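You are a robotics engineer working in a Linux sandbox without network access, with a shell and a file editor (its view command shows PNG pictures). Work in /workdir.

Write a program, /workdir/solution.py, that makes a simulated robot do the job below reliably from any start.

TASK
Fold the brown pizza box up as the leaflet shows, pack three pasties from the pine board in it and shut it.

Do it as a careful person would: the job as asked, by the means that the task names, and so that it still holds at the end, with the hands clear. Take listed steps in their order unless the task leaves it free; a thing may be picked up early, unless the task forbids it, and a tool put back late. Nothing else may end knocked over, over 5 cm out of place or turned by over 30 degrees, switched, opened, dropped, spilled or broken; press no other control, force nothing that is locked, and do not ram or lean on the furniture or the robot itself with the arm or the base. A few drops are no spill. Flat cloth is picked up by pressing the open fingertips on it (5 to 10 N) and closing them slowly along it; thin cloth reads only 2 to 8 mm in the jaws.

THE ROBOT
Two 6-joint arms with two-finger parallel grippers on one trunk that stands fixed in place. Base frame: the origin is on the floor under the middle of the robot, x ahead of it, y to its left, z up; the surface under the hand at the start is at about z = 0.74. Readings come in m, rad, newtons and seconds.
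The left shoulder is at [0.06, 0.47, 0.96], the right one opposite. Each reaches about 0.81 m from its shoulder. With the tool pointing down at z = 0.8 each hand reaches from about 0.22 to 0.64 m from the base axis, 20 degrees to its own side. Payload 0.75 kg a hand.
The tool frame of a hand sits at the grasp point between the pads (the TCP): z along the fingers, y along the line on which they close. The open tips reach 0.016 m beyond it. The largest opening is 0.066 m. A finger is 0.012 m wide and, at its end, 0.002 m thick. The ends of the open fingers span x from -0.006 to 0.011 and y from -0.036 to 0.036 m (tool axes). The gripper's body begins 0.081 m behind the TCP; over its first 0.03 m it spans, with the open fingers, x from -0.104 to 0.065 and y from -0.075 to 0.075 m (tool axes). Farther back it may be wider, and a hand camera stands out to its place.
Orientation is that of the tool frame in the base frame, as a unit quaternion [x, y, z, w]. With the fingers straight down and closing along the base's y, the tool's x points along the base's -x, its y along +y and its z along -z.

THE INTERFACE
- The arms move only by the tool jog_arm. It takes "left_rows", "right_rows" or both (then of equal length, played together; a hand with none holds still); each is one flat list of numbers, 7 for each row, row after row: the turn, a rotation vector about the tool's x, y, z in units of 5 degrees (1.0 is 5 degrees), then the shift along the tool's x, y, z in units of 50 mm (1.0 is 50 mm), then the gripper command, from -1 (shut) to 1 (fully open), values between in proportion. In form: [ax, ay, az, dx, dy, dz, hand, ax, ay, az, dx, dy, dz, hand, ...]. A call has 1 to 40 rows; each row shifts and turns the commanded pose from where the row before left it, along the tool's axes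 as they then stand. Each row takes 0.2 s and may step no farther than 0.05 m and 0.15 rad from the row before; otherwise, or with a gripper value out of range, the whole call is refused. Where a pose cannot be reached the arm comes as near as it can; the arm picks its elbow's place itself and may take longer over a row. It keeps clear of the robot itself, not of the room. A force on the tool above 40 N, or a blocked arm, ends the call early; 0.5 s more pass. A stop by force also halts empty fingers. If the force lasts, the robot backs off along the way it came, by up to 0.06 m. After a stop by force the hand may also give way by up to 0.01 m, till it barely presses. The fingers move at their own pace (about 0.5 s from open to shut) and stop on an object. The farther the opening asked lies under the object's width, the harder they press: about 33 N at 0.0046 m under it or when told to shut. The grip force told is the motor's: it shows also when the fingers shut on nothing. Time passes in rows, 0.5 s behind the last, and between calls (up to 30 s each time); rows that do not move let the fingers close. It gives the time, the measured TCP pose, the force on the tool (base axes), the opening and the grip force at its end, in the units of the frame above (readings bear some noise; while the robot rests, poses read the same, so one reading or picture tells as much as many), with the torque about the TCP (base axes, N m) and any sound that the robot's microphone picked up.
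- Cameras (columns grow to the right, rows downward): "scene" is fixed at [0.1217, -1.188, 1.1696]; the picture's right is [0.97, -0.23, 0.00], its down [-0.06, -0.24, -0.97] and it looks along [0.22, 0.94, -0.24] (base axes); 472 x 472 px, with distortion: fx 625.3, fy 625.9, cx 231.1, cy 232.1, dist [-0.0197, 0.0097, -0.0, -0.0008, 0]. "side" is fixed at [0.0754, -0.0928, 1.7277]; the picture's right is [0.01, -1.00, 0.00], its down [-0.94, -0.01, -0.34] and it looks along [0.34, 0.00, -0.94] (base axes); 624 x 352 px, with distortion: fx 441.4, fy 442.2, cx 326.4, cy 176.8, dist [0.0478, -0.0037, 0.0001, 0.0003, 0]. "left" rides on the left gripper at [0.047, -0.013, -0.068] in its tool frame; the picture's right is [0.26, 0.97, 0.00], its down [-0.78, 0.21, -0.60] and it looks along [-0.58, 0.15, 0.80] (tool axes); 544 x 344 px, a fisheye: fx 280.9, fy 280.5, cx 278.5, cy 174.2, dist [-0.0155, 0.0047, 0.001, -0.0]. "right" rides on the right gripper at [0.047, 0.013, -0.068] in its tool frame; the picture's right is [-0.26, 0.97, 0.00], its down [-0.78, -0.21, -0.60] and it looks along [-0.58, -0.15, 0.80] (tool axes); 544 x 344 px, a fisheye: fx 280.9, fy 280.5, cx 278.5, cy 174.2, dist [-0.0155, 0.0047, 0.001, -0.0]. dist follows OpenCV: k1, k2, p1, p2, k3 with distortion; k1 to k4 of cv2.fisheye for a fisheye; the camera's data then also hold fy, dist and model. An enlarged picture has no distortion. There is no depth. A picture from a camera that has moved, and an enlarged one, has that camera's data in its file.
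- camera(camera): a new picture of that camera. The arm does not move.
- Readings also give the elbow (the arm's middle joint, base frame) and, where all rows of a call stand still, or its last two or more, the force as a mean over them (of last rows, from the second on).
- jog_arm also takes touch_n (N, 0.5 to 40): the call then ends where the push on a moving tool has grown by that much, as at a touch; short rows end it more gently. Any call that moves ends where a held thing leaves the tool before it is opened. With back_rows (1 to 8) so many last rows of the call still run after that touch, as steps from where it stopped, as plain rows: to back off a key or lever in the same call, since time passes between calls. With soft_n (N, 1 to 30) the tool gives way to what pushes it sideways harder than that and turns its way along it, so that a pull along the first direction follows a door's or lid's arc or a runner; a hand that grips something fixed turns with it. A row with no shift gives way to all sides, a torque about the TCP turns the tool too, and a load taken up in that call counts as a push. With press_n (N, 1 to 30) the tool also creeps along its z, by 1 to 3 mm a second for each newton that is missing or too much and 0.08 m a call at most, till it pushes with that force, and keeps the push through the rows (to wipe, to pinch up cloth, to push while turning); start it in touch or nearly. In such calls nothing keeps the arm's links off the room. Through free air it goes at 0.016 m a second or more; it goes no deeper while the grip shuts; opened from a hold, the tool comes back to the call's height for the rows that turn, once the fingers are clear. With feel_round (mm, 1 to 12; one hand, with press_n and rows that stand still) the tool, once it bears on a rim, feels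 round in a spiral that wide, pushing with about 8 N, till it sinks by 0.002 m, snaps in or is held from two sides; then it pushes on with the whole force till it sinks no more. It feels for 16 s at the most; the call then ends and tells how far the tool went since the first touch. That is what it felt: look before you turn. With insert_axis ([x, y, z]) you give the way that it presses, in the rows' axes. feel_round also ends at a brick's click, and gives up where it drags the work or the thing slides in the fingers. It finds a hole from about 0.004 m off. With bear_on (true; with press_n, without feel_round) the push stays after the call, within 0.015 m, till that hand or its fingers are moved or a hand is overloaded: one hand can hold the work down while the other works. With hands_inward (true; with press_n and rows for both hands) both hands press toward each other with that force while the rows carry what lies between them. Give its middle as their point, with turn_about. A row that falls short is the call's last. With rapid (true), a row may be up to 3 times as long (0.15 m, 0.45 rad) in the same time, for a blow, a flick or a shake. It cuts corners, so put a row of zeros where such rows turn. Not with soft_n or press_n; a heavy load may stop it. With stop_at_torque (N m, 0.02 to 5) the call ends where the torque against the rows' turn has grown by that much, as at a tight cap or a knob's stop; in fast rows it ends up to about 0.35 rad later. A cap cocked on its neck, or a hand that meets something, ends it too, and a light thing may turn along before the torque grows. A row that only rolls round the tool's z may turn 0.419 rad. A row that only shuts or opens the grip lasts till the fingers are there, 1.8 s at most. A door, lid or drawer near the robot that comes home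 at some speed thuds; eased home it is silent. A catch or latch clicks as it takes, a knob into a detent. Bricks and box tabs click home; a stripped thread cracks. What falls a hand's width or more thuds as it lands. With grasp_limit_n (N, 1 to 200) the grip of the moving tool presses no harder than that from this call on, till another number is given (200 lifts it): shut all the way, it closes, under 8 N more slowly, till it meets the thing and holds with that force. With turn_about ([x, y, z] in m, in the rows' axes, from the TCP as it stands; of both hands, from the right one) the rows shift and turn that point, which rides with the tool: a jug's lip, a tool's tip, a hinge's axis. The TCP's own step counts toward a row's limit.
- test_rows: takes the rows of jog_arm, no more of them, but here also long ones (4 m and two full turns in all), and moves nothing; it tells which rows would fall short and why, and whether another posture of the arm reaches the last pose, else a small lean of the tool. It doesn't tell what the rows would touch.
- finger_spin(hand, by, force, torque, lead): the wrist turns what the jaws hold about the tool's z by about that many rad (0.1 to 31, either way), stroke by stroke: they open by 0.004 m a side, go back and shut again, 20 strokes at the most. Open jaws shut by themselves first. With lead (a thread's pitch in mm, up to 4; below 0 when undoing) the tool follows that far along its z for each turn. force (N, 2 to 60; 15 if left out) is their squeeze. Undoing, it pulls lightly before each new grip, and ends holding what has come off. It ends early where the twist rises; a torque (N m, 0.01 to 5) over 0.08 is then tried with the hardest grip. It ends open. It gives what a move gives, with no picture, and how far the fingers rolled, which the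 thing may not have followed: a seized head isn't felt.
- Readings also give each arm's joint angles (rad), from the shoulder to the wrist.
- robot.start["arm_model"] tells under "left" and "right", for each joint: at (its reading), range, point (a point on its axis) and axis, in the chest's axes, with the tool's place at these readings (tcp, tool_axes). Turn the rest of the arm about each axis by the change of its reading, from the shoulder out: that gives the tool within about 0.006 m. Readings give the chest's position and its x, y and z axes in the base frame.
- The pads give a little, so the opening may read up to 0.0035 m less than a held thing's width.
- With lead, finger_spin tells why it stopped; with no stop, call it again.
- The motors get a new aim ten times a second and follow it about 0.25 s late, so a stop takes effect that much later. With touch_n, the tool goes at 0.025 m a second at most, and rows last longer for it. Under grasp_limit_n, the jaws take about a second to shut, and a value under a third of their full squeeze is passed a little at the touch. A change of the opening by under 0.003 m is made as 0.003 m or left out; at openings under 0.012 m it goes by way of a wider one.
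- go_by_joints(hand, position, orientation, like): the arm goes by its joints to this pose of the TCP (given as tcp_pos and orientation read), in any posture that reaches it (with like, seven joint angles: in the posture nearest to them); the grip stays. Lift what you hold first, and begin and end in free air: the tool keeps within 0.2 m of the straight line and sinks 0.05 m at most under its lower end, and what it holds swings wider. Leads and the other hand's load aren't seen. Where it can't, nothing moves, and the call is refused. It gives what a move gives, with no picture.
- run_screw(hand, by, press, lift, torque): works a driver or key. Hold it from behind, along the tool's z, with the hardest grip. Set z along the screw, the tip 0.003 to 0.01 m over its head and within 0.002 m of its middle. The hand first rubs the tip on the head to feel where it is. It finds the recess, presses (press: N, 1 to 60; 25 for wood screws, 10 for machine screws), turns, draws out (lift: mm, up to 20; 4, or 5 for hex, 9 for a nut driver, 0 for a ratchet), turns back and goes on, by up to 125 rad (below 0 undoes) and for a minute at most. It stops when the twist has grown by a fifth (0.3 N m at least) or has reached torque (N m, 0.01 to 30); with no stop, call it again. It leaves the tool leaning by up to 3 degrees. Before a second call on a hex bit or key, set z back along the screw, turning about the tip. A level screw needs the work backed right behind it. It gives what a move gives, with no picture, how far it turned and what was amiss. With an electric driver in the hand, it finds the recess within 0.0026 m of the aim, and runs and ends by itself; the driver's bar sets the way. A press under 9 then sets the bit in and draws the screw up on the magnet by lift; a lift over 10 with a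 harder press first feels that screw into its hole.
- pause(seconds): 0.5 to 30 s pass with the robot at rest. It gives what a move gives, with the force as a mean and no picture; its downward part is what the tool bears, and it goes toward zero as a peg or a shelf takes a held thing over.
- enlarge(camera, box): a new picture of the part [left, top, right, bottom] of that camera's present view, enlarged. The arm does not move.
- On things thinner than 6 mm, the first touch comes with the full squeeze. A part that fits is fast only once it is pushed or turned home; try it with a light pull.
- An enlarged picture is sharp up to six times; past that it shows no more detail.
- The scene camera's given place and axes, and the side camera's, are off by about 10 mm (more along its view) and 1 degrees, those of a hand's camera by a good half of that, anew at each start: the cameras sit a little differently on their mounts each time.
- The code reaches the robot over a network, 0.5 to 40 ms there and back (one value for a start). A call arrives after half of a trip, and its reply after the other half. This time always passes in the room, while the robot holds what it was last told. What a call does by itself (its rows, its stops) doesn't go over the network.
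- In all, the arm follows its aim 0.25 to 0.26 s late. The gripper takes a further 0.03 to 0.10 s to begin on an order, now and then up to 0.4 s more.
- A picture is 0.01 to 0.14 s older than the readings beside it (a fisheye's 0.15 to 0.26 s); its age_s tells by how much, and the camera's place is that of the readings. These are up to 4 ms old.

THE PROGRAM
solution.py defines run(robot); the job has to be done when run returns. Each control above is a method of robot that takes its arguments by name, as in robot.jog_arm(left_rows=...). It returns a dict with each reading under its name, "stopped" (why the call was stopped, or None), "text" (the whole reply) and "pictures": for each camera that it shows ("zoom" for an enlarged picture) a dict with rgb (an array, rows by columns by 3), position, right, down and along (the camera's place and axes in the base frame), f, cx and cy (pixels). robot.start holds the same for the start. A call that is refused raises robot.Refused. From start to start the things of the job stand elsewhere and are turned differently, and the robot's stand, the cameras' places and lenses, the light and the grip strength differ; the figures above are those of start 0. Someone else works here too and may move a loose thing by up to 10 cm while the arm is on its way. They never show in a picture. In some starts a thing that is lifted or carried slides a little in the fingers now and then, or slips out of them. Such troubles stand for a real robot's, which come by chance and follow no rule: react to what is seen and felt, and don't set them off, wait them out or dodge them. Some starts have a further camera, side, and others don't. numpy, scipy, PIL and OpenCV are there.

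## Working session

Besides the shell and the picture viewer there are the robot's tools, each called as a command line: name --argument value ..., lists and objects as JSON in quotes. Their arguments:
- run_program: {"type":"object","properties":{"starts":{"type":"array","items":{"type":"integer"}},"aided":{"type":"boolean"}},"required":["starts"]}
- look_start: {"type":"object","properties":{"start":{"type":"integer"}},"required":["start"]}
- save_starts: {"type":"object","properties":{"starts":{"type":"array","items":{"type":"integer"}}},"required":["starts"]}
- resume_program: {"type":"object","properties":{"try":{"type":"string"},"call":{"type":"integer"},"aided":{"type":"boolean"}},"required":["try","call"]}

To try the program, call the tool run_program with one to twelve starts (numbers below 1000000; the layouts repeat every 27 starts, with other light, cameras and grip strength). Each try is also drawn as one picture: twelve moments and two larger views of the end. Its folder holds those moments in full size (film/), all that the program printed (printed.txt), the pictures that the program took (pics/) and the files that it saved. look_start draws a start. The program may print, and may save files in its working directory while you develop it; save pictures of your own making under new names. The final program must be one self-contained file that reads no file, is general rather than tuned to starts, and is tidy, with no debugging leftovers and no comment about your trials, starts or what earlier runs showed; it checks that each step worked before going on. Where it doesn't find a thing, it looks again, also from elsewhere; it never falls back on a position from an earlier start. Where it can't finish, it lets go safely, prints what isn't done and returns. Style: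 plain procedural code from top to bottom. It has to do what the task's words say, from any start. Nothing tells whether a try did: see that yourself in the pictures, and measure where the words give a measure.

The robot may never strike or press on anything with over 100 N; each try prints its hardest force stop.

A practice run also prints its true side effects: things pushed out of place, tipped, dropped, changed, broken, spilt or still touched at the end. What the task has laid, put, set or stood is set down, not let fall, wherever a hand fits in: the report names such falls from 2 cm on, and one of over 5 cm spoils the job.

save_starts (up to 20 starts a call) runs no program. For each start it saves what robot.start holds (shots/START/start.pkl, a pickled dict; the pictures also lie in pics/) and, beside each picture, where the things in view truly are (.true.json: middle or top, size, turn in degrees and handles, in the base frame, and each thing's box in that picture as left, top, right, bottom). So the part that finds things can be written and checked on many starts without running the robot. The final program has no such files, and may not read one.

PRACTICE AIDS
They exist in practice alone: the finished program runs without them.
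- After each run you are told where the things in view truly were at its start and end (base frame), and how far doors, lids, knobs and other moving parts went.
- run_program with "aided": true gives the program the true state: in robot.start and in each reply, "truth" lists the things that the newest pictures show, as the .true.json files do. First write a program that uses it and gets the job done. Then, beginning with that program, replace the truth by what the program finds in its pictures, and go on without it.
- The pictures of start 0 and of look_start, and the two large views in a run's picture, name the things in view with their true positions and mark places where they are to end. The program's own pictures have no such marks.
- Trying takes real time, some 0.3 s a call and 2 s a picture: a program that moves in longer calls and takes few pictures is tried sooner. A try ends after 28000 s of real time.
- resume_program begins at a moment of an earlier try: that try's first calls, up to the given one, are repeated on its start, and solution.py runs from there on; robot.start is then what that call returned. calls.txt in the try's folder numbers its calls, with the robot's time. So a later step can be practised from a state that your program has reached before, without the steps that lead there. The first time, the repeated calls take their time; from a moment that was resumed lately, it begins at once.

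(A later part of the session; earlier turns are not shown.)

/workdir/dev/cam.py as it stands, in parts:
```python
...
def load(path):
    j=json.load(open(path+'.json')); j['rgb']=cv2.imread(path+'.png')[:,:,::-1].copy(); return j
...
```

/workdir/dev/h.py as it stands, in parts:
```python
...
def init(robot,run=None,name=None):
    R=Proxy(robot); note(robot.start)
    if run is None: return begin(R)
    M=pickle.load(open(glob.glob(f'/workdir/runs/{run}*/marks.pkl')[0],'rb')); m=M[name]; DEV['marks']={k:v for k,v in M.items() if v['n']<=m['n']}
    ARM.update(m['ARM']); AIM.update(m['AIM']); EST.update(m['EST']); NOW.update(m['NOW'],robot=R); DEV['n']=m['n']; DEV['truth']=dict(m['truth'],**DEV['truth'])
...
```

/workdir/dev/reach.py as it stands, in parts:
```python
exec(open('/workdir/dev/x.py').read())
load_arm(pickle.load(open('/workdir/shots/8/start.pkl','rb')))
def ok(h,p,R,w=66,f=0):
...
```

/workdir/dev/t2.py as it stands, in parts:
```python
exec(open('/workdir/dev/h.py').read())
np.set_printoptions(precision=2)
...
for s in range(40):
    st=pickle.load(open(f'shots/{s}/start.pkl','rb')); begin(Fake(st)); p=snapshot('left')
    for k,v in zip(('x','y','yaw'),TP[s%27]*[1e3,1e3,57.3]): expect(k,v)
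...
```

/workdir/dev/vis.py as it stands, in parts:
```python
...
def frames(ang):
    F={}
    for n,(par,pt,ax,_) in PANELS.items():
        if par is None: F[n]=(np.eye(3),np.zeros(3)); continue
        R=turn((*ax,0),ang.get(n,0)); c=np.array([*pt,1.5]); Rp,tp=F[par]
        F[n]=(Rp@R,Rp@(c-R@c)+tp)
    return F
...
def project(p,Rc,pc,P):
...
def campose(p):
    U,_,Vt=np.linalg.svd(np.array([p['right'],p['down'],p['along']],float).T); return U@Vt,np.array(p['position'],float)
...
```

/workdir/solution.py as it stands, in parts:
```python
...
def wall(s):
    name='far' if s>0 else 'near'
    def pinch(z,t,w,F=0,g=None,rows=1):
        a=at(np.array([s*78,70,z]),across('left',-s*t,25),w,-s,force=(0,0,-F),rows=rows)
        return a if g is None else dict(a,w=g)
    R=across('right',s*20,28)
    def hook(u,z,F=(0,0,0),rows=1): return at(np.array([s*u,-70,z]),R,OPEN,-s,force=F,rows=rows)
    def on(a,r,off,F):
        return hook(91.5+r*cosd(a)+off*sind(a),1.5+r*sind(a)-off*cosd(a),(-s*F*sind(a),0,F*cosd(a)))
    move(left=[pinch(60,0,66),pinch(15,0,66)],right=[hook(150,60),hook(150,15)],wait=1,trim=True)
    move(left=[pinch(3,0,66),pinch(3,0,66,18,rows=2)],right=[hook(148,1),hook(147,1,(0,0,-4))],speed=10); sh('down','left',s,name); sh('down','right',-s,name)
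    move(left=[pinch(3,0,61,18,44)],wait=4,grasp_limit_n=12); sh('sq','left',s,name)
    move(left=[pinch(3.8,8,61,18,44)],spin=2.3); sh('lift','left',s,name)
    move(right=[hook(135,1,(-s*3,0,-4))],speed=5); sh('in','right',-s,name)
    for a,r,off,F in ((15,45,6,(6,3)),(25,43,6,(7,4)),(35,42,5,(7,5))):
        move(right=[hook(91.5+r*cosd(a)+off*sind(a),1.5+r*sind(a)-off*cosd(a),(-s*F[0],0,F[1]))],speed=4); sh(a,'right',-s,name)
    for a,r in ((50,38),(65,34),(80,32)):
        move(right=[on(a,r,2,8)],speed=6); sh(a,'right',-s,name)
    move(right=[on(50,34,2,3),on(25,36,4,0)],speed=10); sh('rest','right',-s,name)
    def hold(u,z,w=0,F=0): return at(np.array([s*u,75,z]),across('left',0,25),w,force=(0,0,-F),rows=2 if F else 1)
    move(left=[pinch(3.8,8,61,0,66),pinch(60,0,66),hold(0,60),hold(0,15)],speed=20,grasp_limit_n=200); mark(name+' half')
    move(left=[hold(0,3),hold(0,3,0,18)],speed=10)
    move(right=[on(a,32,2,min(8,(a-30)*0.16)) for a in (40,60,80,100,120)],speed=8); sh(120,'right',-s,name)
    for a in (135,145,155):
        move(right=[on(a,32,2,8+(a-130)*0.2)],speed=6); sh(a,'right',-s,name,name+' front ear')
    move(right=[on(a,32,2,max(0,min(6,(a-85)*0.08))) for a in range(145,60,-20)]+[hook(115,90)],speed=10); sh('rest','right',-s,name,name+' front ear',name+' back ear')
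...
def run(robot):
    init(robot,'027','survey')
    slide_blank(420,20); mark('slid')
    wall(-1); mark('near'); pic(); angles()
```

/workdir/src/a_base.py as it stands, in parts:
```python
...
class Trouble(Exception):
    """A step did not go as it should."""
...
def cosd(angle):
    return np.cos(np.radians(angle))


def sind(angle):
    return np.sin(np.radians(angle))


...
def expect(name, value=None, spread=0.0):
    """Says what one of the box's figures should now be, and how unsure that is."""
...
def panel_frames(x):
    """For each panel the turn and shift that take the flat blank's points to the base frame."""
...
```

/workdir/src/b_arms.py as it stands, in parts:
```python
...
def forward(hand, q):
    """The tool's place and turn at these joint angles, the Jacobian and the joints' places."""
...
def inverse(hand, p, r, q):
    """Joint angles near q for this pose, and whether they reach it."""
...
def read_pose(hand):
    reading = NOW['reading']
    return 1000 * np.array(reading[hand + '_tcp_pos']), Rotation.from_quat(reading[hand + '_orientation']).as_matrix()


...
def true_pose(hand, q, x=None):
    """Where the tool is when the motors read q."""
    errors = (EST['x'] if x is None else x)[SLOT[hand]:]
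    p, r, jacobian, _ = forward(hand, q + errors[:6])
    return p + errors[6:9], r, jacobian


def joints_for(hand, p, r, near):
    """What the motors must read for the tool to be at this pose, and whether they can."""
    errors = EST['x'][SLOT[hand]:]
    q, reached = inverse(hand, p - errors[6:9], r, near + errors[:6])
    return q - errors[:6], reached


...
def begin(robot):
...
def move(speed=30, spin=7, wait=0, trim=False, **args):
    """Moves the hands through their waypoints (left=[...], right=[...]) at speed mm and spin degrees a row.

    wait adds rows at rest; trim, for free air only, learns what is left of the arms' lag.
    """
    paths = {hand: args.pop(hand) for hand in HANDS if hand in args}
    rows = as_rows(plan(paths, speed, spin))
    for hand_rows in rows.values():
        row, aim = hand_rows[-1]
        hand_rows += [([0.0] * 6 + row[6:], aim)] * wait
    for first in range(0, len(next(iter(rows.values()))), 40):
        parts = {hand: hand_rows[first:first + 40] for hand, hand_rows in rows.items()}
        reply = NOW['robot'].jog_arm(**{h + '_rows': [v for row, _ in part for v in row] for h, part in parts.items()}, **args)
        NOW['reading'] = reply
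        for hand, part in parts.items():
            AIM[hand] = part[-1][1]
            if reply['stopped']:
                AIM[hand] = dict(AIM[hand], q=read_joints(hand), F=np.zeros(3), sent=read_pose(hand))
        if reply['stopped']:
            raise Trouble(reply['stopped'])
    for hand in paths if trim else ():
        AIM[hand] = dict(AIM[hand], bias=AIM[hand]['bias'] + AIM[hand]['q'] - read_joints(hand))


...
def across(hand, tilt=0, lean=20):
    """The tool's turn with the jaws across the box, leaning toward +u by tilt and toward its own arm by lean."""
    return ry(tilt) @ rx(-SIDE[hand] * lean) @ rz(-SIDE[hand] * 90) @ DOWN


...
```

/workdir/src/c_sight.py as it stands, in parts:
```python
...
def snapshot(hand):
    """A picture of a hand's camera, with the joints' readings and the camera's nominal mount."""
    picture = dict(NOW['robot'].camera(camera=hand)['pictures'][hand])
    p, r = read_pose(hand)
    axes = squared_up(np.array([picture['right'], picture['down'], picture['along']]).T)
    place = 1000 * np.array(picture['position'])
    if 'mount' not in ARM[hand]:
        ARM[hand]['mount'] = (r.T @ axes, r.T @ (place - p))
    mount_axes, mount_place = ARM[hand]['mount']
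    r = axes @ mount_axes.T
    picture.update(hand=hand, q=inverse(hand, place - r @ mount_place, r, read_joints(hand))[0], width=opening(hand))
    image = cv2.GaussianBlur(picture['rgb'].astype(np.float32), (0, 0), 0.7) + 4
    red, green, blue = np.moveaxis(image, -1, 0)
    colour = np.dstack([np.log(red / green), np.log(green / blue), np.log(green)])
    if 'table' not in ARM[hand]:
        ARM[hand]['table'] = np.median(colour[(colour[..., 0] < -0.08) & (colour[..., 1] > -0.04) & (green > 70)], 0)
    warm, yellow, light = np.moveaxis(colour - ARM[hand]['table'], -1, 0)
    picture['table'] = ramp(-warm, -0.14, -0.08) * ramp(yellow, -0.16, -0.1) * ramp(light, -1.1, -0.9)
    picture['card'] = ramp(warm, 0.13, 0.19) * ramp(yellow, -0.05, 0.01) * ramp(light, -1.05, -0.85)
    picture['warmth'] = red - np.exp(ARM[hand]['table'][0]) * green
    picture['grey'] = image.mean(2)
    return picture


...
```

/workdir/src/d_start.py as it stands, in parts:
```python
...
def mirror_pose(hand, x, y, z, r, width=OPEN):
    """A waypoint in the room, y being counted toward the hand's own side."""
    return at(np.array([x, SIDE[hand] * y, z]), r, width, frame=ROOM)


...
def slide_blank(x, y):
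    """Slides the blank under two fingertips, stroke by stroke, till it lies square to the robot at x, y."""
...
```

resume_program --try "027_start9" --call 15 --aided true

```text
start 9: the program ran to its end; ended at 50 s after 23 calls; force stops 1, the hardest at 40 N; side effects: oven box is still touched; oven box left side is still touched; picture: runs/029_start9/film.png
truly, at the start (base frame, m): brown pizza box middle [0.42, -0.002, 0.741], turned -29.0 degrees; pasty middle [0.419, -0.313, 0.764], turned -91.0 degrees; brown pizza box inside top [0.421, 0.0, 0.743], turned -29.0 degrees; pasty middle [0.499, -0.307, 0.764], turned -83.0 degrees; pasty middle [0.339, -0.319, 0.764], turned -80.0 degrees; brown pizza box left front ear middle [0.259, -0.053, 0.741], turned to -0.0 degrees (shut 90.0, open 0.0); brown pizza box left side middle [0.319, 0.054, 0.741], turned to 0.0 degrees (shut 90.0, open 0.0); brown pizza box front wall middle [0.361, -0.107, 0.741], turned to -0.0 degrees (shut 90.0, open 0.0); brown pizza box wall top middle [0.348, -0.131, 0.741], turned to -0.0 degrees (shut 90.0, open 0.0); brown pizza box inner wall middle [0.335, -0.155, 0.741], turned to 0.0 degrees (shut 90.0, open 0.0); brown pizza box left back ear middle [0.378, 0.159, 0.741], turned to 0.0 degrees (shut 90.0, open 0.0); brown pizza box back wall middle [0.479, 0.104, 0.741], turned to -0.0 degrees (shut 90.0, open 0.0); brown pizza box right front ear middle [0.461, -0.165, 0.741], turned to -0.0 degrees (shut 90.0, open 0.0); brown pizza box right side middle [0.521, -0.058, 0.741], turned to 0.0 degrees (shut 90.0, open 0.0); pine board middle [0.419, -0.313, 0.746], turned -86.0 degrees; brown pizza box right back ear middle [0.579, 0.047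, 0.741], turned to 0.0 degrees (shut 90.0, open 0.0)
truly, at the end (base frame, m): brown pizza box middle [0.43, 0.018, 0.741], turned 0.0 degrees; pasty middle [0.419, -0.313, 0.764], turned -91.0 degrees; brown pizza box inside top [0.43, 0.02, 0.743], turned 0.0 degrees; pasty middle [0.499, -0.307, 0.764], turned -83.0 degrees; pasty middle [0.339, -0.319, 0.764], turned -80.0 degrees; brown pizza box left back ear middle [0.316, 0.139, 0.742], turned to 0.2 degrees (shut 90.0, open 0.0); brown pizza box left front ear middle [0.314, -0.103, 0.742], turned to 0.0 degrees (shut 90.0, open 0.0); brown pizza box left side middle [0.315, 0.019, 0.742], turned to 0.2 degrees (shut 90.0, open 0.0); brown pizza box back wall middle [0.431, 0.139, 0.741], turned to 0.0 degrees (shut 90.0, open 0.0); brown pizza box front wall middle [0.429, -0.103, 0.742], turned to 0.1 degrees (shut 90.0, open 0.0); brown pizza box wall top middle [0.429, -0.13, 0.742], turned to -0.0 degrees (shut 90.0, open 0.0); brown pizza box left lid wing middle [0.326, 0.258, 0.742], turned to 0.5 degrees (shut 90.0, open 0.0); brown pizza box inner wall middle [0.429, -0.157, 0.742], turned to -0.0 degrees (shut 90.0, open 0.0); brown pizza box lid middle [0.432, 0.254, 0.742], turned to -0.0 degrees (shut 90.0, open 0.0); brown pizza box right back ear middle [0.547, 0.137, 0.742], turned to 0.1 degrees (shut 90.0, open 0.0); brown pizza box right side middle [0.546, 0.017, 0.742], turned to 0.2 degrees (shut 90.0, open 0.0)
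truly, parts that move: brown pizza box left front ear turns from 90 (shut) to 0 (open) degrees: -0 at the start, -0 to -0 on the way, 0 at the end; brown pizza box left side turns from 90 (shut) to 0 (open) degrees: 0 at the start, 0 to 0.3 on the way, 0.2 at the end; brown pizza box front wall turns from 90 (shut) to 0 (open) degrees: -0 at the start, -0 to 0.1 on the way, 0.1 at the end; brown pizza box wall top turns from 90 (shut) to 0 (open) degrees: -0 at the start, -0 to -0 on the way, -0 at the end; brown pizza box inner wall turns from 90 (shut) to 0 (open) degrees: 0 at the start, 0 to 0 on the way, -0 at the end; brown pizza box left back ear turns from 90 (shut) to 0 (open) degrees: 0 at the start, 0 to 0.2 on the way, 0.2 at the end; brown pizza box back wall turns from 90 (shut) to 0 (open) degrees: -0 at the start, -0 to -0 on the way, 0 at the end; brown pizza box right front ear turns from 90 (shut) to 0 (open) degrees: -0 at the start, -0 to -0 on the way, 0 at the end
  look right True (228, 4) est 428.0,13.9,-14.0 box 429,15,-14
  look left True (183, 3) est 427.7,13.6,-14.0 box 429,15,-14
  look right True (241, 3) est 426.5,21.0,-2.9 box 428,23,-3
  look left True (176, 6) est 426.4,21.1,-2.9 box 428,23,-3
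  look right True (238, 5) est 419.5,19.0,-0.7 box 421,20,-1
  look left True (175, 5) est 419.4,18.9,-0.7 box 421,20,-1
[slid: call 33, 42 s]
  !! 35 right hand out of reach, approached as far as the arm can: row 2 (row 2: the arm can't take that pose from this posture; short by 0.004 m and 0.0 rad)
35 down [-142.7, 69.4, 4.9] F[-4, 4, 6] w66 0.2 box 422,19,0
35 down [-158.6, -74.8, 4.9] F[-8, -12, 15] w66 0.2 box 422,19,0
36 sq [-130.6, 67.8, 4.7] F[-4, 2, 4] w45 0.3 box 430,18,0
37 lift [-127.4, 69.7, 10.6] F[-4, 4, 3] w44 0.2 box 430,18,0
  !! 38 stopped in row 3 (right hand): the force on the tool passed its limit at 40 N (the readings are from after the stop); the commanded pose is now the measured one
Traceback (most recent call last):
  File "<string>", line 51, in run
  File "solution.py", line 35, in run
    wall(-1); mark('near'); pic(); angles()
    ~~~~^^^^
  File "solution.py", line 18, in wall
    move(right=[hook(135,1,(-s*3,0,-4))],speed=5); sh('in','right',-s,name)
    ~~~~^^^^^^^^^^^^^^^^^^^^^^^^^^^^^^^^^^^^^^^^^
  File "/workdir/src/b_arms.py", line 154, in move
    raise Trouble(reply['stopped'])
<run_path>.Trouble: stopped in row 3 (right hand): the force on the tool passed its limit at 40 N (the readings are from after the stop); the commanded pose is now the measured one

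[error: call 38, 50 s]
```

```bash
cd /workdir; ls runs/029_start9/film runs/029_start9/pics | tr '\n' ' '; python3 -c "
import pickle
for e in pickle.load(open('/workdir/runs/029_start9/log.pkl','rb'))['log'][-5:]:
    r=e['r']; print(e['n'],r['right_force'],r['right_joint angles'],r['left_force'],r['left_joint angles'])
import numpy as np
print(np.array(pickle.load(open('shots/9/start.pkl','rb'))['arm_model']['right']['range']).T)"
```

```text
runs/029_start9/film: 00_14s.png 01_21s.png 02_21s.png 03_26s.png 04_32s.png 05_32s.png 06_39s.png 07_39s.png 08_45s.png 09_50s.png 10_50s.png 11_50s.png  runs/029_start9/pics: 019_right.json 019_right.png 025_right.json 025_right.png 026_left.json 026_left.png 033_right.json 033_right.png 034_left.json 034_left.png 040_right.json 040_right.png 041_left.json 041_left.png 34 [-1.0, -1.5, 1.5] [1.08, 0.492, 0.0, 2.047, -0.609, 0.03, -0.021] [0.2, 0.5, 3.1] [0.84, 0.511, 0.0, 1.979, 0.75, 0.421, -1.381]
35 [-7.7, -11.6, 15.4] [1.079, 0.517, 0.0, 2.044, -0.607, 0.01, -0.031] [-3.6, 3.5, 5.9] [0.84, 0.546, 0.0, 1.97, 0.855, 0.393, -1.496]
36 [-6.8, -13.3, 15.9] [1.079, 0.517, 0.0, 2.044, -0.614, 0.009, -0.024] [-3.7, 1.7, 4.0] [0.841, 0.55, 0.0, 1.963, 0.843, 0.389, -1.485]
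37 [-8.3, -12.4, 16.6] [1.079, 0.517, 0.0, 2.044, -0.614, 0.009, -0.024] [-3.8, 3.6, 3.1] [0.785, 0.581, 0.0, 1.887, 0.827, 0.564, -1.454]
38 [0.2, -0.5, 2.0] [1.077, 0.522, 0.0, 2.035, -0.618, 0.009, -0.031] [-1.2, 1.0, 1.2] [0.784, 0.583, 0.0, 1.885, 0.826, 0.565, -1.449]
[[-3.05433 -1.81514  0.       0.03491 -3.05433 -1.8326  -3.05433]
 [ 3.05433  1.22173  0.       3.10669  3.05433  2.19911  3.05433]]
```

View /workdir/runs/029_start9/film.png

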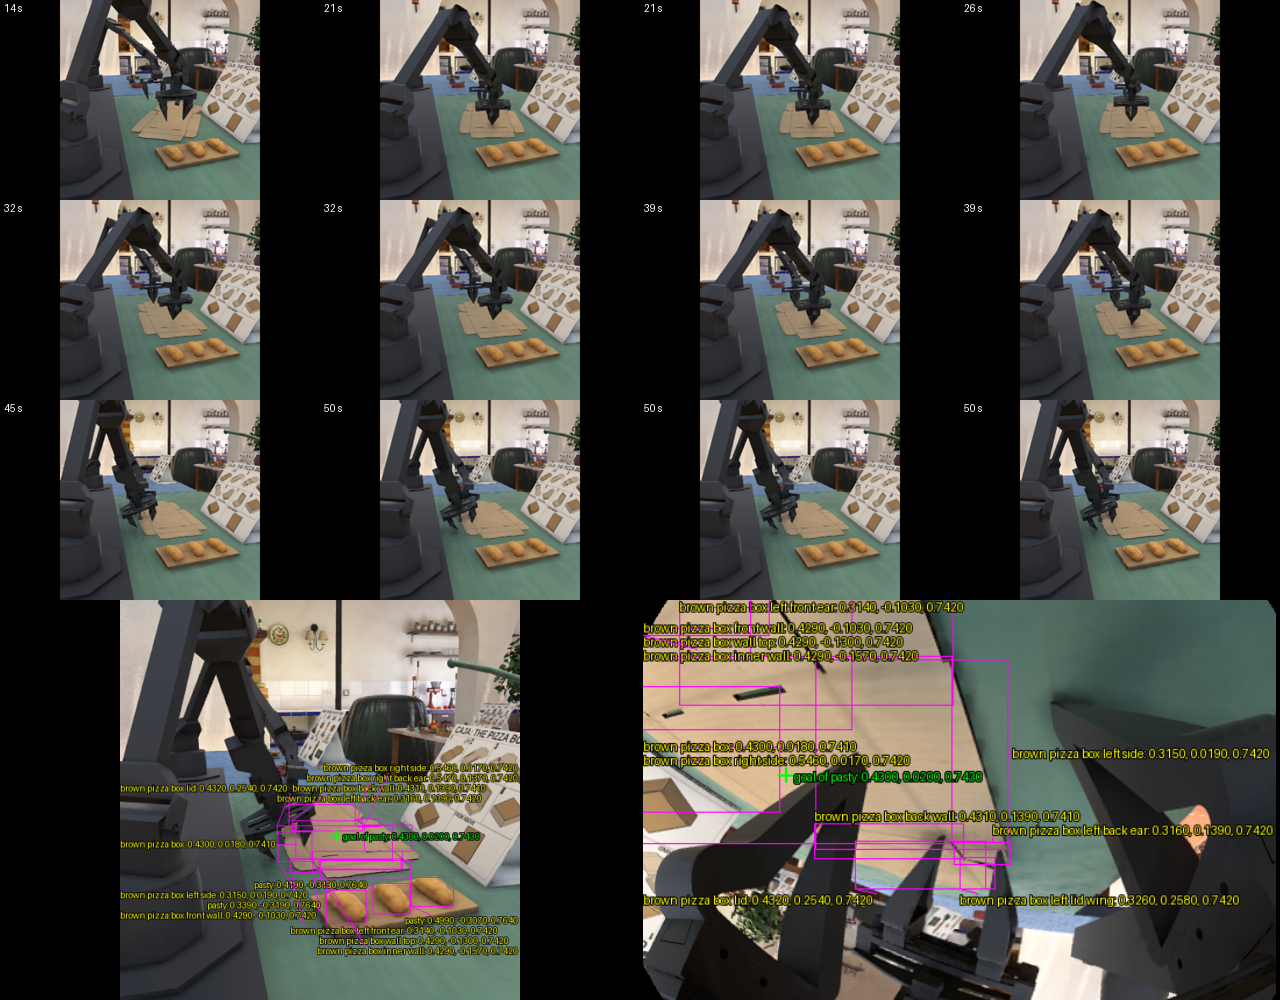

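```bash
cd /workdir; sed -n '34,36p' runs/029_start9/calls.txt | cut -c1-300; cat > dev/t4.py <<'E'
import sys,pickle; sys.path.insert(0,'dev')
from vis import *
ims=[]
for s,cam,ax in ((8,'scene',0),(5,'scene',0)):
    st=pickle.load(open(f'shots/{s}/start.pkl','rb')); p=st['pictures'][cam]; h='right'
    R=Rot.from_quat(st[h+'_orientation']).as_matrix(); t=np.array(st[h+'_tcp_pos'])
    a=np.arange(-180,121,.5); b=np.arange(-270,31,.5); A,Bb=np.meshgrid(a,b)
    P=np.stack([A,0*A,Bb],-1).reshape(-1,3)/1000@R.T+t
    q=project(p,*campose(p),P).reshape(*A.shape,2).astype(np.float32)
    im=cv2.remap(p['rgb'][...,::-1].copy(),q[...,0],q[...,1],cv2.INTER_CUBIC); im=(255*(im/255.)**0.6).astype(np.uint8)
    for v in range(-150,121,50): im[::4,int((v+180)*2)]=(0,0,255); cv2.putText(im,str(v),(int((v+180)*2),595),0,.4,(0,255,255))
    for v in range(-250,31,50): im[int((v+270)*2),::4]=(0,0,255); cv2.putText(im,str(v),(0,int((v+270)*2)),0,.4,(0,255,255))
    ims.append(im)
cv2.imwrite('t.png',np.hstack(ims))
E
python3 dev/t4.py
```

```text
34 45.2 s jog_arm
35 46.2 s jog_arm
36 47.7 s jog_arm
```

View /workdir/t.png

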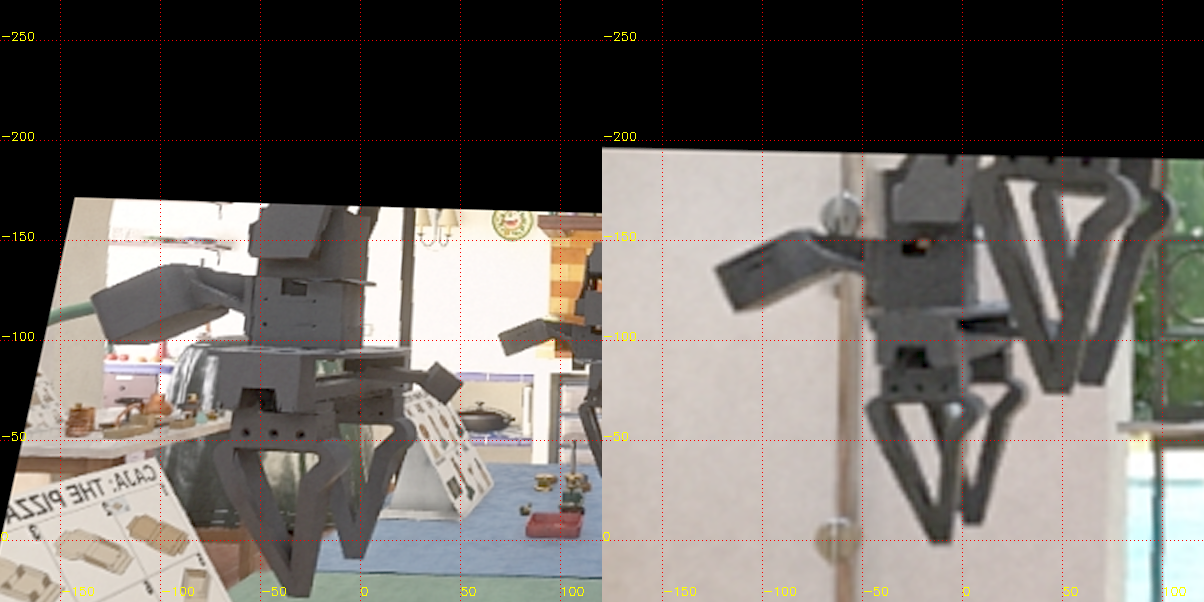

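```bash
cd /workdir; cat > dev/off.py <<'E'
exec(open('/workdir/dev/h.py').read())
from scipy.spatial import cKDTree, ConvexHull
def surf(V,step=4):
    V=np.array(V,float); o=[]
    for s in ConvexHull(V).simplices:
        a,b,c=V[s]; n=int(max(np.linalg.norm(b-a),np.linalg.norm(c-a),np.linalg.norm(c-b))/step)+1
        o+=[a+(b-a)*i/n+(c-a)*j/n for i in range(n+1) for j in range(n+1-i)]
    return np.unique(np.round(np.array(o)/step*2)*step/2 if step>3 else np.round(o,1),axis=0)
def rect(x0,x1,y0,y1,z): return [(x,y,z) for x in (x0,x1) for y in (y0,y1)]
FING=surf(rect(-2.7,7.7,0,2,16)+rect(-24,29,6.5,32,-48),3); CARR=surf(rect(-22,27,2,36,-48)+rect(-20,24,0,40,-92),6)
BODY=np.vstack([surf(rect(-20,25,-55,55,-81)+rect(-20,25,-55,55,-100),7),surf(rect(-28,28,-38,38,-100)+rect(-28,28,-38,38,-215),8)])
BLOCK=surf([(x,y,z) for x,z in ((-104,-100),(-113,-122),(-75,-138),(-28,-132),(-28,-115)) for y in (-23,23)],6)
CAM=surf(rect(36,65,-12,12,-60)+rect(25,60,-12,12,-88),6)
def parts(h,q,w):
    p,R,_=true_pose(h,q); P={}
    for f in (-1,1): P['finger%+d'%f]=(FING+[0,w/2,0])*[1,f,1]; P['carr%+d'%f]=(CARR+[0,w/2,0])*[1,f,1]
    P.update(body=BODY,block=BLOCK,cam=CAM+[0,-13*SIDE[h],0])
    return {k:v@R.T+p for k,v in P.items()}
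def panel_dist(P,name,frames):
    r,t=frames[name]; L=(P-t)@r; c=np.array(PANELS[name][3],np.float32); dz=np.abs(L[:,2]-1.5)-1.5
    lo,hi=c.min(0),c.max(0); bb=np.maximum(np.maximum(lo-L[:,:2],L[:,:2]-hi),0); d=np.hypot(np.linalg.norm(bb,axis=1),np.maximum(dz,0))
    k=np.argsort(d)[:150]
    return min(np.hypot(max(0,-cv2.pointPolygonTest(c,(float(a),float(b)),True)),max(z,0)) for (a,b),z in zip(L[k,:2],dz[k]))
def near(h,lim=10,skip=()):
    F=panel_frames(EST['x']); o=[]
    for k,P in parts(h,AIM[h]['q'],AIM[h]['w']).items():
        for n in NAMES:
            if n in skip: continue
            d=panel_dist(P,n,F)
            if d<lim: o.append(f'{k}|{n}:{d:.0f}')
    return ' '.join(o)
WORST={}
def audit(aims):
    n=len(next(iter(aims.values())))
    def low(k,v,info=''):
        if v<WORST.get(k,(1e9,))[0]: WORST[k]=(v,info)
    for i in sorted(set([*range(1,n,2),n-1])):
        a={h:aims[h][i] if h in aims else AIM[h] for h in HANDS}; C={}
        for h in HANDS:
            q=a[h]['q']; P=parts(h,q,a[h]['w']); C[h]=np.vstack(list(P.values()))[::2]
            if h not in aims: continue
            m=np.minimum(q-ARM[h]['range'][:,0],ARM[h]['range'][:,1]-q); low(h[0]+' limit',m.min()*57.3,f'j{m.argmin()}'); low(h[0]+' q5',q[4]*57.3)
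            low('stand',np.hypot(np.maximum(C[h][:,0]-165,0),np.maximum(C[h][:,2]-830,0)).min(),h[0])
            for k in P:
                if not k.startswith('finger'): low('table',P[k][:,2].min()-740,h[0]+k)
        low('hands',cKDTree(C['left']).query(C['right'],distance_upper_bound=150)[0].min())
def report(tag=''):
    print(tag,' '.join(f'{k}={v[0]:.0f}{v[1]}' for k,v in sorted(WORST.items()))); WORST.clear()
_plan=plan
def plan(*a):
    aims=_plan(*a); audit(aims); return aims
def move(speed=30,spin=7,wait=0,trim=False,**args):
    paths={h:args.pop(h) for h in HANDS if h in args}
    for h,a in plan(paths,speed,spin).items(): AIM[h]=a[-1]
def read_joints(h): return AIM[h]['q'] if h in AIM else _rj(h)
def opening(h): return AIM[h]['w']
def look(*a,**k): return True
def pic(*a): pass
def sh(*a): pass
def angles(): pass
def mark(n): report(n)
class Fake:
    Refused=Exception
    def __init__(s,st): s.start=st
def _rj(hand): return inverse(hand,*read_pose(hand),np.array(NOW['reading'][hand+'_joint angles'])[JOINTS])[0]
def box(x,y,yaw=0):
    for k,v in zip(('x','y','yaw'),(x,y,yaw)): expect(k,v)
def fresh(x=400,y=20,yaw=0):
    AIM.clear(); begin(Fake(START)); box(x,y,yaw)
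    move(**{h:[mirror_pose(h,400,200,170,across(h,0,0))] for h in HANDS}); WORST.clear()
START=pickle.load(open('/workdir/shots/8/start.pkl','rb')); fresh()
def solve(h,w):
    best=None
    for q6 in (0,-1.5,1.5):
        q,ok=joints_for(h,w['p'],w['R'],np.array([SIDE[h]*0.7,0.5,1.0,0,1.4,q6]))
        if np.abs(forward(h,q)[0]-w['p']).max()<0.5:
            q[5]=(q[5]+np.pi)%(2*np.pi)-np.pi
            m=np.minimum(q-ARM[h]['range'][:,0],ARM[h]['range'][:,1]-q).min()
            if best is None or m>best[0]: best=(m,q)
    return best or (-9,None)
E
cat > dev/t3.py <<'E'
exec(open('/workdir/dev/off.py').read())
for s,xs in ((-1,(420,450,470)),(1,(350,370,390))):
 for x in xs:
  for lean,v,tilt in ((15,90,20),(22,80,20),(28,70,20),(28,70,12)):
    fresh(x,20)
    try:
        move(left=[at(np.array([s*78,v,3]),across('left',0,lean),66,-s)],right=[at(np.array([s*148,-v,1]),across('right',s*tilt,lean),66,-s)]); WORST.clear()
        move(left=[at(np.array([s*78,v,3]),across('left',-s*8,lean),61,-s)],right=[at(np.array([s*146,-v,1]),across('right',s*tilt,lean),66,-s)])
        move(right=[at(np.array([s*91,-v,33]),across('right',s*tilt,lean),66,-s)])
        report(f'{s} x{x} lean{lean} v{v} t{tilt}')
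    except Trouble as e: print(s,x,lean,e)
E
python3 dev/t3.py
```

```text
-1 x420 lean15 v90 t20 hands=29 l limit=37j1 l q5=34 r limit=39j1 r q5=18 stand=33r table=41rcarr+1
-1 x420 lean22 v80 t20 hands=48 l limit=37j1 l q5=29 r limit=39j1 r q5=8 stand=34r table=36rcarr+1
-1 420 28 the right hand cannot reach [318. -55. 777.]
-1 x420 lean28 v70 t12 hands=59 l limit=36j1 l q5=27 r limit=38j1 r q5=7 stand=48r table=38rcarr+1
-1 x450 lean15 v90 t20 hands=29 l limit=34j1 l q5=37 r limit=37j1 r q5=18 stand=63r table=41rcarr+1
-1 x450 lean22 v80 t20 hands=48 l limit=34j1 l q5=32 r limit=38j1 r q5=9 stand=64r table=36rcarr+1
-1 x450 lean28 v70 t20 hands=62 l limit=34j1 l q5=30 r limit=37j1 r q5=1 stand=65r table=31rcarr+1
-1 x450 lean28 v70 t12 hands=59 l limit=34j1 l q5=30 r limit=36j1 r q5=11 stand=78r table=38rcarr+1
-1 x470 lean15 v90 t20 hands=29 l limit=32j1 l q5=39 r limit=36j1 r q5=19 stand=83r table=41rcarr+1
-1 x470 lean22 v80 t20 hands=48 l limit=32j1 l q5=35 r limit=36j1 r q5=9 stand=84r table=36rcarr+1
-1 x470 lean28 v70 t20 hands=62 l limit=32j1 l q5=32 r limit=36j1 r q5=3 stand=85r table=31rcarr+1
-1 x470 lean28 v70 t12 hands=59 l limit=32j1 l q5=32 r limit=34j1 r q5=13 stand=98r table=38rcarr+1
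1 x350 lean15 v90 t20 hands=30 l limit=26j1 l q5=36 r limit=3j1 r q5=74 stand=202r table=41rcarr-1
1 x350 lean22 v80 t20 hands=48 l limit=26j1 l q5=31 r limit=6j1 r q5=68 stand=199r table=36rcarr-1
1 x350 lean28 v70 t20 hands=61 l limit=26j1 l q5=29 r limit=8j1 r q5=63 stand=197r table=31rcarr-1
1 x350 lean28 v70 t12 hands=58 l limit=26j1 l q5=29 r limit=13j1 r q5=53 stand=186r table=38rcarr-1
1 370 15 the right hand cannot reach [492. -72. 767.]
1 370 22 the right hand cannot reach [492. -64. 767.]
1 x370 lean28 v70 t20 hands=61 l limit=23j1 l q5=32 r limit=2j1 r q5=66 stand=217r table=31rcarr-1
1 x370 lean28 v70 t12 hands=58 l limit=23j1 l q5=32 r limit=10j1 r q5=56 stand=206r table=38rcarr-1
1 390 15 the right hand cannot reach [512. -72. 767.]
1 390 22 the right hand cannot reach [512. -64. 767.]
1 390 28 the right hand cannot reach [512. -55. 767.]
1 x390 lean28 v70 t12 hands=58 l limit=21j1 l q5=35 r limit=5j1 r q5=59 stand=226r table=38rcarr-1
```

```bash
cd /workdir; python3 - <<'E'
s=open('src/b_arms.py').read()
s=s.replace("""        for hand, part in parts.items():
            AIM[hand] = part[-1][1]
            if reply['stopped']:
                AIM[hand] = dict(AIM[hand], q=read_joints(hand), F=np.zeros(3), sent=read_pose(hand))
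        if reply['stopped']:
            raise Trouble(reply['stopped'])
""","""        short = reply['stopped'] or ('out of reach' in reply['text'] and 'a pose was out of reach')
        for hand, part in parts.items():
            AIM[hand] = part[-1][1]
            if short:
                AIM[hand] = dict(AIM[hand], q=read_joints(hand), F=np.zeros(3), sent=read_pose(hand))
        if short:
            raise Trouble(short)
""")
open('src/b_arms.py','w').write(s)
s=open('solution.py').read().replace("init(robot,'027','survey')","init(robot,'029','slid')").replace("slide_blank(420,20)","slide_blank(440,20)")
s=s.replace("[s*78,70,z]),across('left',-s*t,25)","[s*78,85,z]),across('left',-s*t,20)").replace("R=across('right',s*20,28)","R=across('right',s*18,15 if s<0 else 25)").replace("[s*u,-70,z]","[s*u,-78,z]").replace("[s*u,75,z]),across('left',0,25)","[s*u,85,z]),across('left',0,20)")
open('solution.py','w').write(s)
E
```

```text
(no output)
```

resume_program --try "029_start9" --call 33 --aided true

```text
start 9: the program ran to its end; ended at 89 s after 32 calls; force stops 0; side effects: oven box is still touched; picture: runs/030_start9/film.png
truly, at the start (base frame, m): brown pizza box middle [0.42, -0.002, 0.741], turned -29.0 degrees; pasty middle [0.419, -0.313, 0.764], turned -91.0 degrees; brown pizza box inside top [0.421, 0.0, 0.743], turned -29.0 degrees; pasty middle [0.499, -0.307, 0.764], turned -83.0 degrees; pasty middle [0.339, -0.319, 0.764], turned -80.0 degrees; brown pizza box left front ear middle [0.259, -0.053, 0.741], turned to -0.0 degrees (shut 90.0, open 0.0); brown pizza box left side middle [0.319, 0.054, 0.741], turned to 0.0 degrees (shut 90.0, open 0.0); brown pizza box front wall middle [0.361, -0.107,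 0.741], turned to -0.0 degrees (shut 90.0, open 0.0); brown pizza box wall top middle [0.348, -0.131, 0.741], turned to -0.0 degrees (shut 90.0, open 0.0); brown pizza box inner wall middle [0.335, -0.155, 0.741], turned to 0.0 degrees (shut 90.0, open 0.0); brown pizza box left back ear middle [0.378, 0.159, 0.741], turned to 0.0 degrees (shut 90.0, open 0.0); brown pizza box back wall middle [0.479, 0.104, 0.741], turned to -0.0 degrees (shut 90.0, open 0.0); brown pizza box right front ear middle [0.461, -0.165, 0.741], turned to -0.0 degrees (shut 90.0, open 0.0); brown pizza box right side middle [0.521, -0.058, 0.741], turned to 0.0 degrees (shut 90.0, open 0.0); pine board middle [0.419, -0.313, 0.746], turned -86.0 degrees; brown pizza box right back ear middle [0.579, 0.047, 0.741], turned to 0.0 degrees (shut 90.0, open 0.0)
truly, at the end (base frame, m): brown pizza box middle [0.462, 0.046, 0.741], turned 16.0 degrees; pasty middle [0.419, -0.313, 0.764], turned -91.0 degrees; brown pizza box inside top [0.462, 0.048, 0.743], turned 16.0 degrees; pasty middle [0.499, -0.307, 0.764], turned -83.0 degrees; pasty middle [0.339, -0.319, 0.764], turned -80.0 degrees; brown pizza box back wall middle [0.43, 0.162, 0.741], turned to 0.1 degrees (shut 90.0, open 0.0); brown pizza box left back ear middle [0.319, 0.13, 0.742], turned to 1.3 degrees (shut 90.0, open 0.0); brown pizza box left front ear middle [0.384, -0.103, 0.742], turned to 0.0 degrees (shut 90.0, open 0.0); brown pizza box left side middle [0.351, 0.015, 0.742], turned to 0.5 degrees (shut 90.0, open 0.0); brown pizza box right back ear middle [0.541, 0.193, 0.743], turned to 1.3 degrees (shut 90.0, open 0.0); brown pizza box right side middle [0.574, 0.077, 0.742], turned to 1.5 degrees (shut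 90.0, open 0.0); brown pizza box lid middle [0.398, 0.273, 0.741], turned to -0.1 degrees (shut 90.0, open 0.0); brown pizza box front wall middle [0.495, -0.07, 0.742], turned to -0.0 degrees (shut 90.0, open 0.0); brown pizza box wall top middle [0.502, -0.097, 0.742], turned to -0.0 degrees (shut 90.0, open 0.0); brown pizza box left lid wing middle [0.295, 0.248, 0.742], turned to 0.5 degrees (shut 90.0, open 0.0); brown pizza box right lid wing middle [0.499, 0.305, 0.742], turned to 0.3 degrees (shut 90.0, open 0.0)
truly, parts that move: brown pizza box left front ear turns from 90 (shut) to 0 (open) degrees: -0 at the start, -0 to -0 on the way, 0 at the end; brown pizza box left side turns from 90 (shut) to 0 (open) degrees: 0 at the start, 0 to 9.5 on the way, 0.5 at the end; brown pizza box front wall turns from 90 (shut) to 0 (open) degrees: -0 at the start, -0.3 to -0 on the way, -0 at the end; brown pizza box wall top turns from 90 (shut) to 0 (open) degrees: -0 at the start, -0 to -0 on the way, -0 at the end; brown pizza box inner wall turns from 90 (shut) to 0 (open) degrees: 0 at the start, 0 to 0 on the way, 0 at the end; brown pizza box left back ear turns from 90 (shut) to 0 (open) degrees: 0 at the start, 0 to 11.4 on the way, 1.3 at the end; brown pizza box back wall turns from 90 (shut) to 0 (open) degrees: -0 at the start, -0 to 12.5 on the way, 0.1 at the end; brown pizza box right front ear turns from 90 (shut) to 0 (open) degrees: -0 at the start, -0 to 17.3 on the way, 11.5 at the end
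  look right True (243, 2) est 449.8,18.8,0.1 box 452,21,0
  look left True (179, 7) est 449.9,19.4,0.0 box 452,21,0
  look right True (239, 3) est 437.3,20.6,-0.6 box 439,22,-1
  look left True (173, 6) est 436.9,20.6,-0.6 box 439,22,-1
[slid: call 45, 59 s]
47 down [-144.8, 88.1, 4.0] F[-4, 6, 27] w65 0.2 box 439,21,-1
47 down [-146.8, -78.4, 1.0] F[-3, -6, 9] w66 0.2 box 439,21,-1
48 sq [-138.7, 88.7, 3.7] F[-6, 6, 27] w58 0.6 box 439,21,-1
49 lift [-137.0, 88.6, 11.3] F[-7, 5, 24] w57 9.5 box 439,20,-1
50 in [-144.4, -77.7, 1.2] F[-13, -9, 14] w66 9.5 box 439,20,-1
51 15 [-118.6, -88.6, 8.6] F[0, 1, -5] w66 2.6 box 449,31,6 tilt3 z6
52 25 [-107.9, -88.7, 16.1] F[-2, -2, -6] w66 3.6 box 454,38,9 tilt6 z10
53 35 [-103.3, -87.9, 24.7] F[-2, -1, -7] w66 4.3 box 456,41,11 tilt8 z14
54 50 [-94.9, -87.3, 31.8] F[-3, -2, -7] w66 5.2 box 459,46,13 tilt10 z18
55 65 [-83.5, -86.3, 37.5] F[-7, -6, 0] w66 5.9 box 464,54,17 tilt12 z21
56 80 [-64.4, -93.2, 38.5] F[-3, -3, 0] w66 0.5 box 467,56,19 tilt3 z6
57 rest [-124.8, -77.6, 14.6] F[1, 0, 3] w66 0.5 box 467,56,19 tilt3 z6
[near half: call 58, 78 s]
60 120 [-50.5, -95.9, 29.5] F[-5, -4, 1] w66 0.5 box 462,46,16
61 135 [-46.9, -96.9, 21.6] F[-3, -5, 2] w66 0.5 0.0 box 462,46,16
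62 145 [-45.9, -100.3, 13.1] F[-4, -4, 2] w66 0.5 0.0 box 462,46,16
63 155 [-48.1, -100.9, 4.7] F[-4, -5, 1] w66 0.5 0.0 box 462,46,16
64 rest [-113.9, -77.0, 89.9] F[0, 1, -4] w66 0.5 0.0 1.3 box 462,46,16
[near: call 64, 88 s]
   true back=0.1 lid=-0.1 flap=0.4 near=0.5 nbe=1.3 nw=0.5 far=1.5 ffe=11.5 fbe=1.3 fw=0.3 box 462,46,16 est 436.9,20.6,-0.6
```

```bash
cd /workdir; cat > dev/w.py <<'E'
def wall(s,hook_hand,lean,tilt,hlean=38,vh=84):
    name='far' if s>0 else 'near'; K=hook_hand; Hh='left' if K=='right' else 'right'; fk=s*SIDE[K]; fh=s*SIDE[Hh]
    def pinch(z,t,w,F=0,g=None,rows=1):
        a=at(np.array([s*78,0,z+5*sind(hlean)]),across(Hh,-s*t,hlean),w,-fh,force=(0,0,-F),rows=rows)
        return a if g is None else dict(a,w=g)
    R=across(K,s*tilt,lean)
    def hook(u,z,F=(0,0,0),rows=1): return at(np.array([s*u,SIDE[K]*vh,z+5*sind(lean)]),R,OPEN,fk,force=F,rows=rows)
    def on(a,r,off,F):
        return hook(91.5+r*cosd(a)+off*sind(a),1.5+r*sind(a)-off*cosd(a),(-s*F*sind(a),0,F*cosd(a)))
    def mv(hold=None,hk=None,**k): move(**({Hh:hold} if hold else {}),**({K:hk} if hk else {}),**k)
    mv([pinch(70,0,66),pinch(15,0,66)],[hook(150,70),hook(150,15)],wait=1,trim=True)
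    mv([pinch(2,0,66),pinch(2,0,66,18,rows=2)],[hook(148,3),hook(148,2)],speed=10); sh('down',Hh,fh,name); sh('down',K,fk,name)
    mv([pinch(2,0,61,18,44)],wait=4,grasp_limit_n=12); sh('sq',Hh,fh,name)
    mv([pinch(2.8,8,61,18,44)],spin=2.3); sh('lift',Hh,fh,name)
    mv(hk=[hook(134,2,(-s*2,0,0))],speed=5); sh('in',K,fk,name)
    for a,r,off,F in ((15,45,6,(6,3)),(25,43,6,(7,4)),(35,42,5,(7,5))):
        mv(hk=[hook(91.5+r*cosd(a)+off*sind(a),1.5+r*sind(a)-off*cosd(a),(-s*F[0],0,F[1]))],speed=4); sh(a,K,fk,name)
    for a,r in ((50,38),(65,34),(80,32)):
        mv(hk=[on(a,r,2,8)],speed=6); sh(a,K,fk,name)
    mv(hk=[on(50,34,2,3),on(25,36,4,0)],speed=10); sh('rest',K,fk,name)
    def hold(u,z,w=0,F=0): return at(np.array([s*u,0,z+5*sind(hlean)]),across(Hh,0,hlean),w,force=(0,0,-F),rows=2 if F else 1)
    mv([pinch(2.8,8,61,0,66),pinch(60,0,66),hold(-20,60),hold(-20,15)],speed=20,grasp_limit_n=200); mark(name+' half')
    mv([hold(-20,2),hold(-20,2,0,18)],speed=10)
    mv(hk=[on(a,32,2,min(8,(a-30)*0.16)) for a in (40,60,80,100,120)],speed=8); sh(120,K,fk,name)
    for a in (135,145,155):
        mv(hk=[on(a,32,2,8+(a-130)*0.2)],speed=6); sh(a,K,fk,name,name+' front ear')
    mv(hk=[on(a,32,2,max(0,min(6,(a-85)*0.08))) for a in range(145,60,-20)]+[hook(115,90)],speed=10); sh('rest',K,fk,name,name+' front ear',name+' back ear')
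    mv([hold(-20,2),hold(-20,90)])
E
cat > dev/t3.py <<'E'
exec(open('/workdir/dev/off.py').read()); exec(open('/workdir/dev/w.py').read())
for s,x,K,lean,tilt,hl in ((-1,440,'right',15,18,38),(-1,440,'right',15,18,45),(1,360,'left',25,18,30),(1,375,'left',28,18,30),(1,390,'left',30,15,30)):
    fresh(x,20)
    try: print(s,x,K,lean,tilt,hl); wall(s,K,lean,tilt,hl); report()
    except Trouble as e: print(e)
E
python3 dev/t3.py
```

```text
-1 440 right 15 18 38
near half hands=1 l limit=20j1 l q5=24 r limit=37j1 r q5=20 stand=56r table=26lcam
 hands=49 l limit=18j1 l q5=39 r limit=33j1 r q5=23 stand=85r table=26lcam
-1 440 right 15 18 45
near half hands=16 l limit=20j1 l q5=28 r limit=37j1 r q5=20 stand=56r table=14lcam
 hands=53 l limit=18j1 l q5=38 r limit=33j1 r q5=23 stand=85r table=14lcam
1 360 left 25 18 30
far half hands=2 l limit=13j1 l q5=63 r limit=10j1 r q5=30 stand=119r table=38lcarr+1
 hands=52 l limit=20j1 l q5=57 r limit=26j1 r q5=28 stand=119r table=39rcam
1 375 left 28 18 30
far half hands=11 l limit=11j1 l q5=64 r limit=7j1 r q5=31 stand=134r table=36lcarr+1
 hands=55 l limit=18j1 l q5=57 r limit=24j1 r q5=30 stand=134r table=39rcam
1 390 left 30 15 30
far half hands=16 l limit=11j1 l q5=61 r limit=3j1 r q5=33 stand=149r table=37lcarr+1
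 hands=48 l limit=18j1 l q5=55 r limit=23j1 r q5=32 stand=149r table=39rcam
```

```bash
cd /workdir; sed -i 's/hlean=38,vh=84/hlean=38,vh=85,va=15/; s/\[s\*78,0,z/[s*78,SIDE[Hh]*va,z/' dev/w.py; sed -i 's/^for s,x,K.*/for s,x,K,lean,tilt,hl in ((-1,440,"right",15,18,38),(1,375,"left",28,18,32)):/' dev/t3.py; python3 dev/t3.py; cat > solution.py <<'E'
exec(open('/workdir/dev/h.py').read()); exec(open('/workdir/dev/w.py').read())
@guarded
def run(robot):
    init(robot,'030','slid')
    wall(-1,'right',15,18,38); mark('near'); pic(); angles()
E
```

```text
-1 440 right 15 18 38
near half hands=13 l limit=20j1 l q5=25 r limit=37j1 r q5=20 stand=56r table=26lcam
 hands=49 l limit=18j1 l q5=39 r limit=33j1 r q5=22 stand=85r table=26lcam
1 375 left 28 18 32
far half hands=32 l limit=11j1 l q5=64 r limit=10j1 r q5=30 stand=134r table=35rcam
 hands=57 l limit=18j1 l q5=57 r limit=25j1 r q5=29 stand=134r table=35rcam
```

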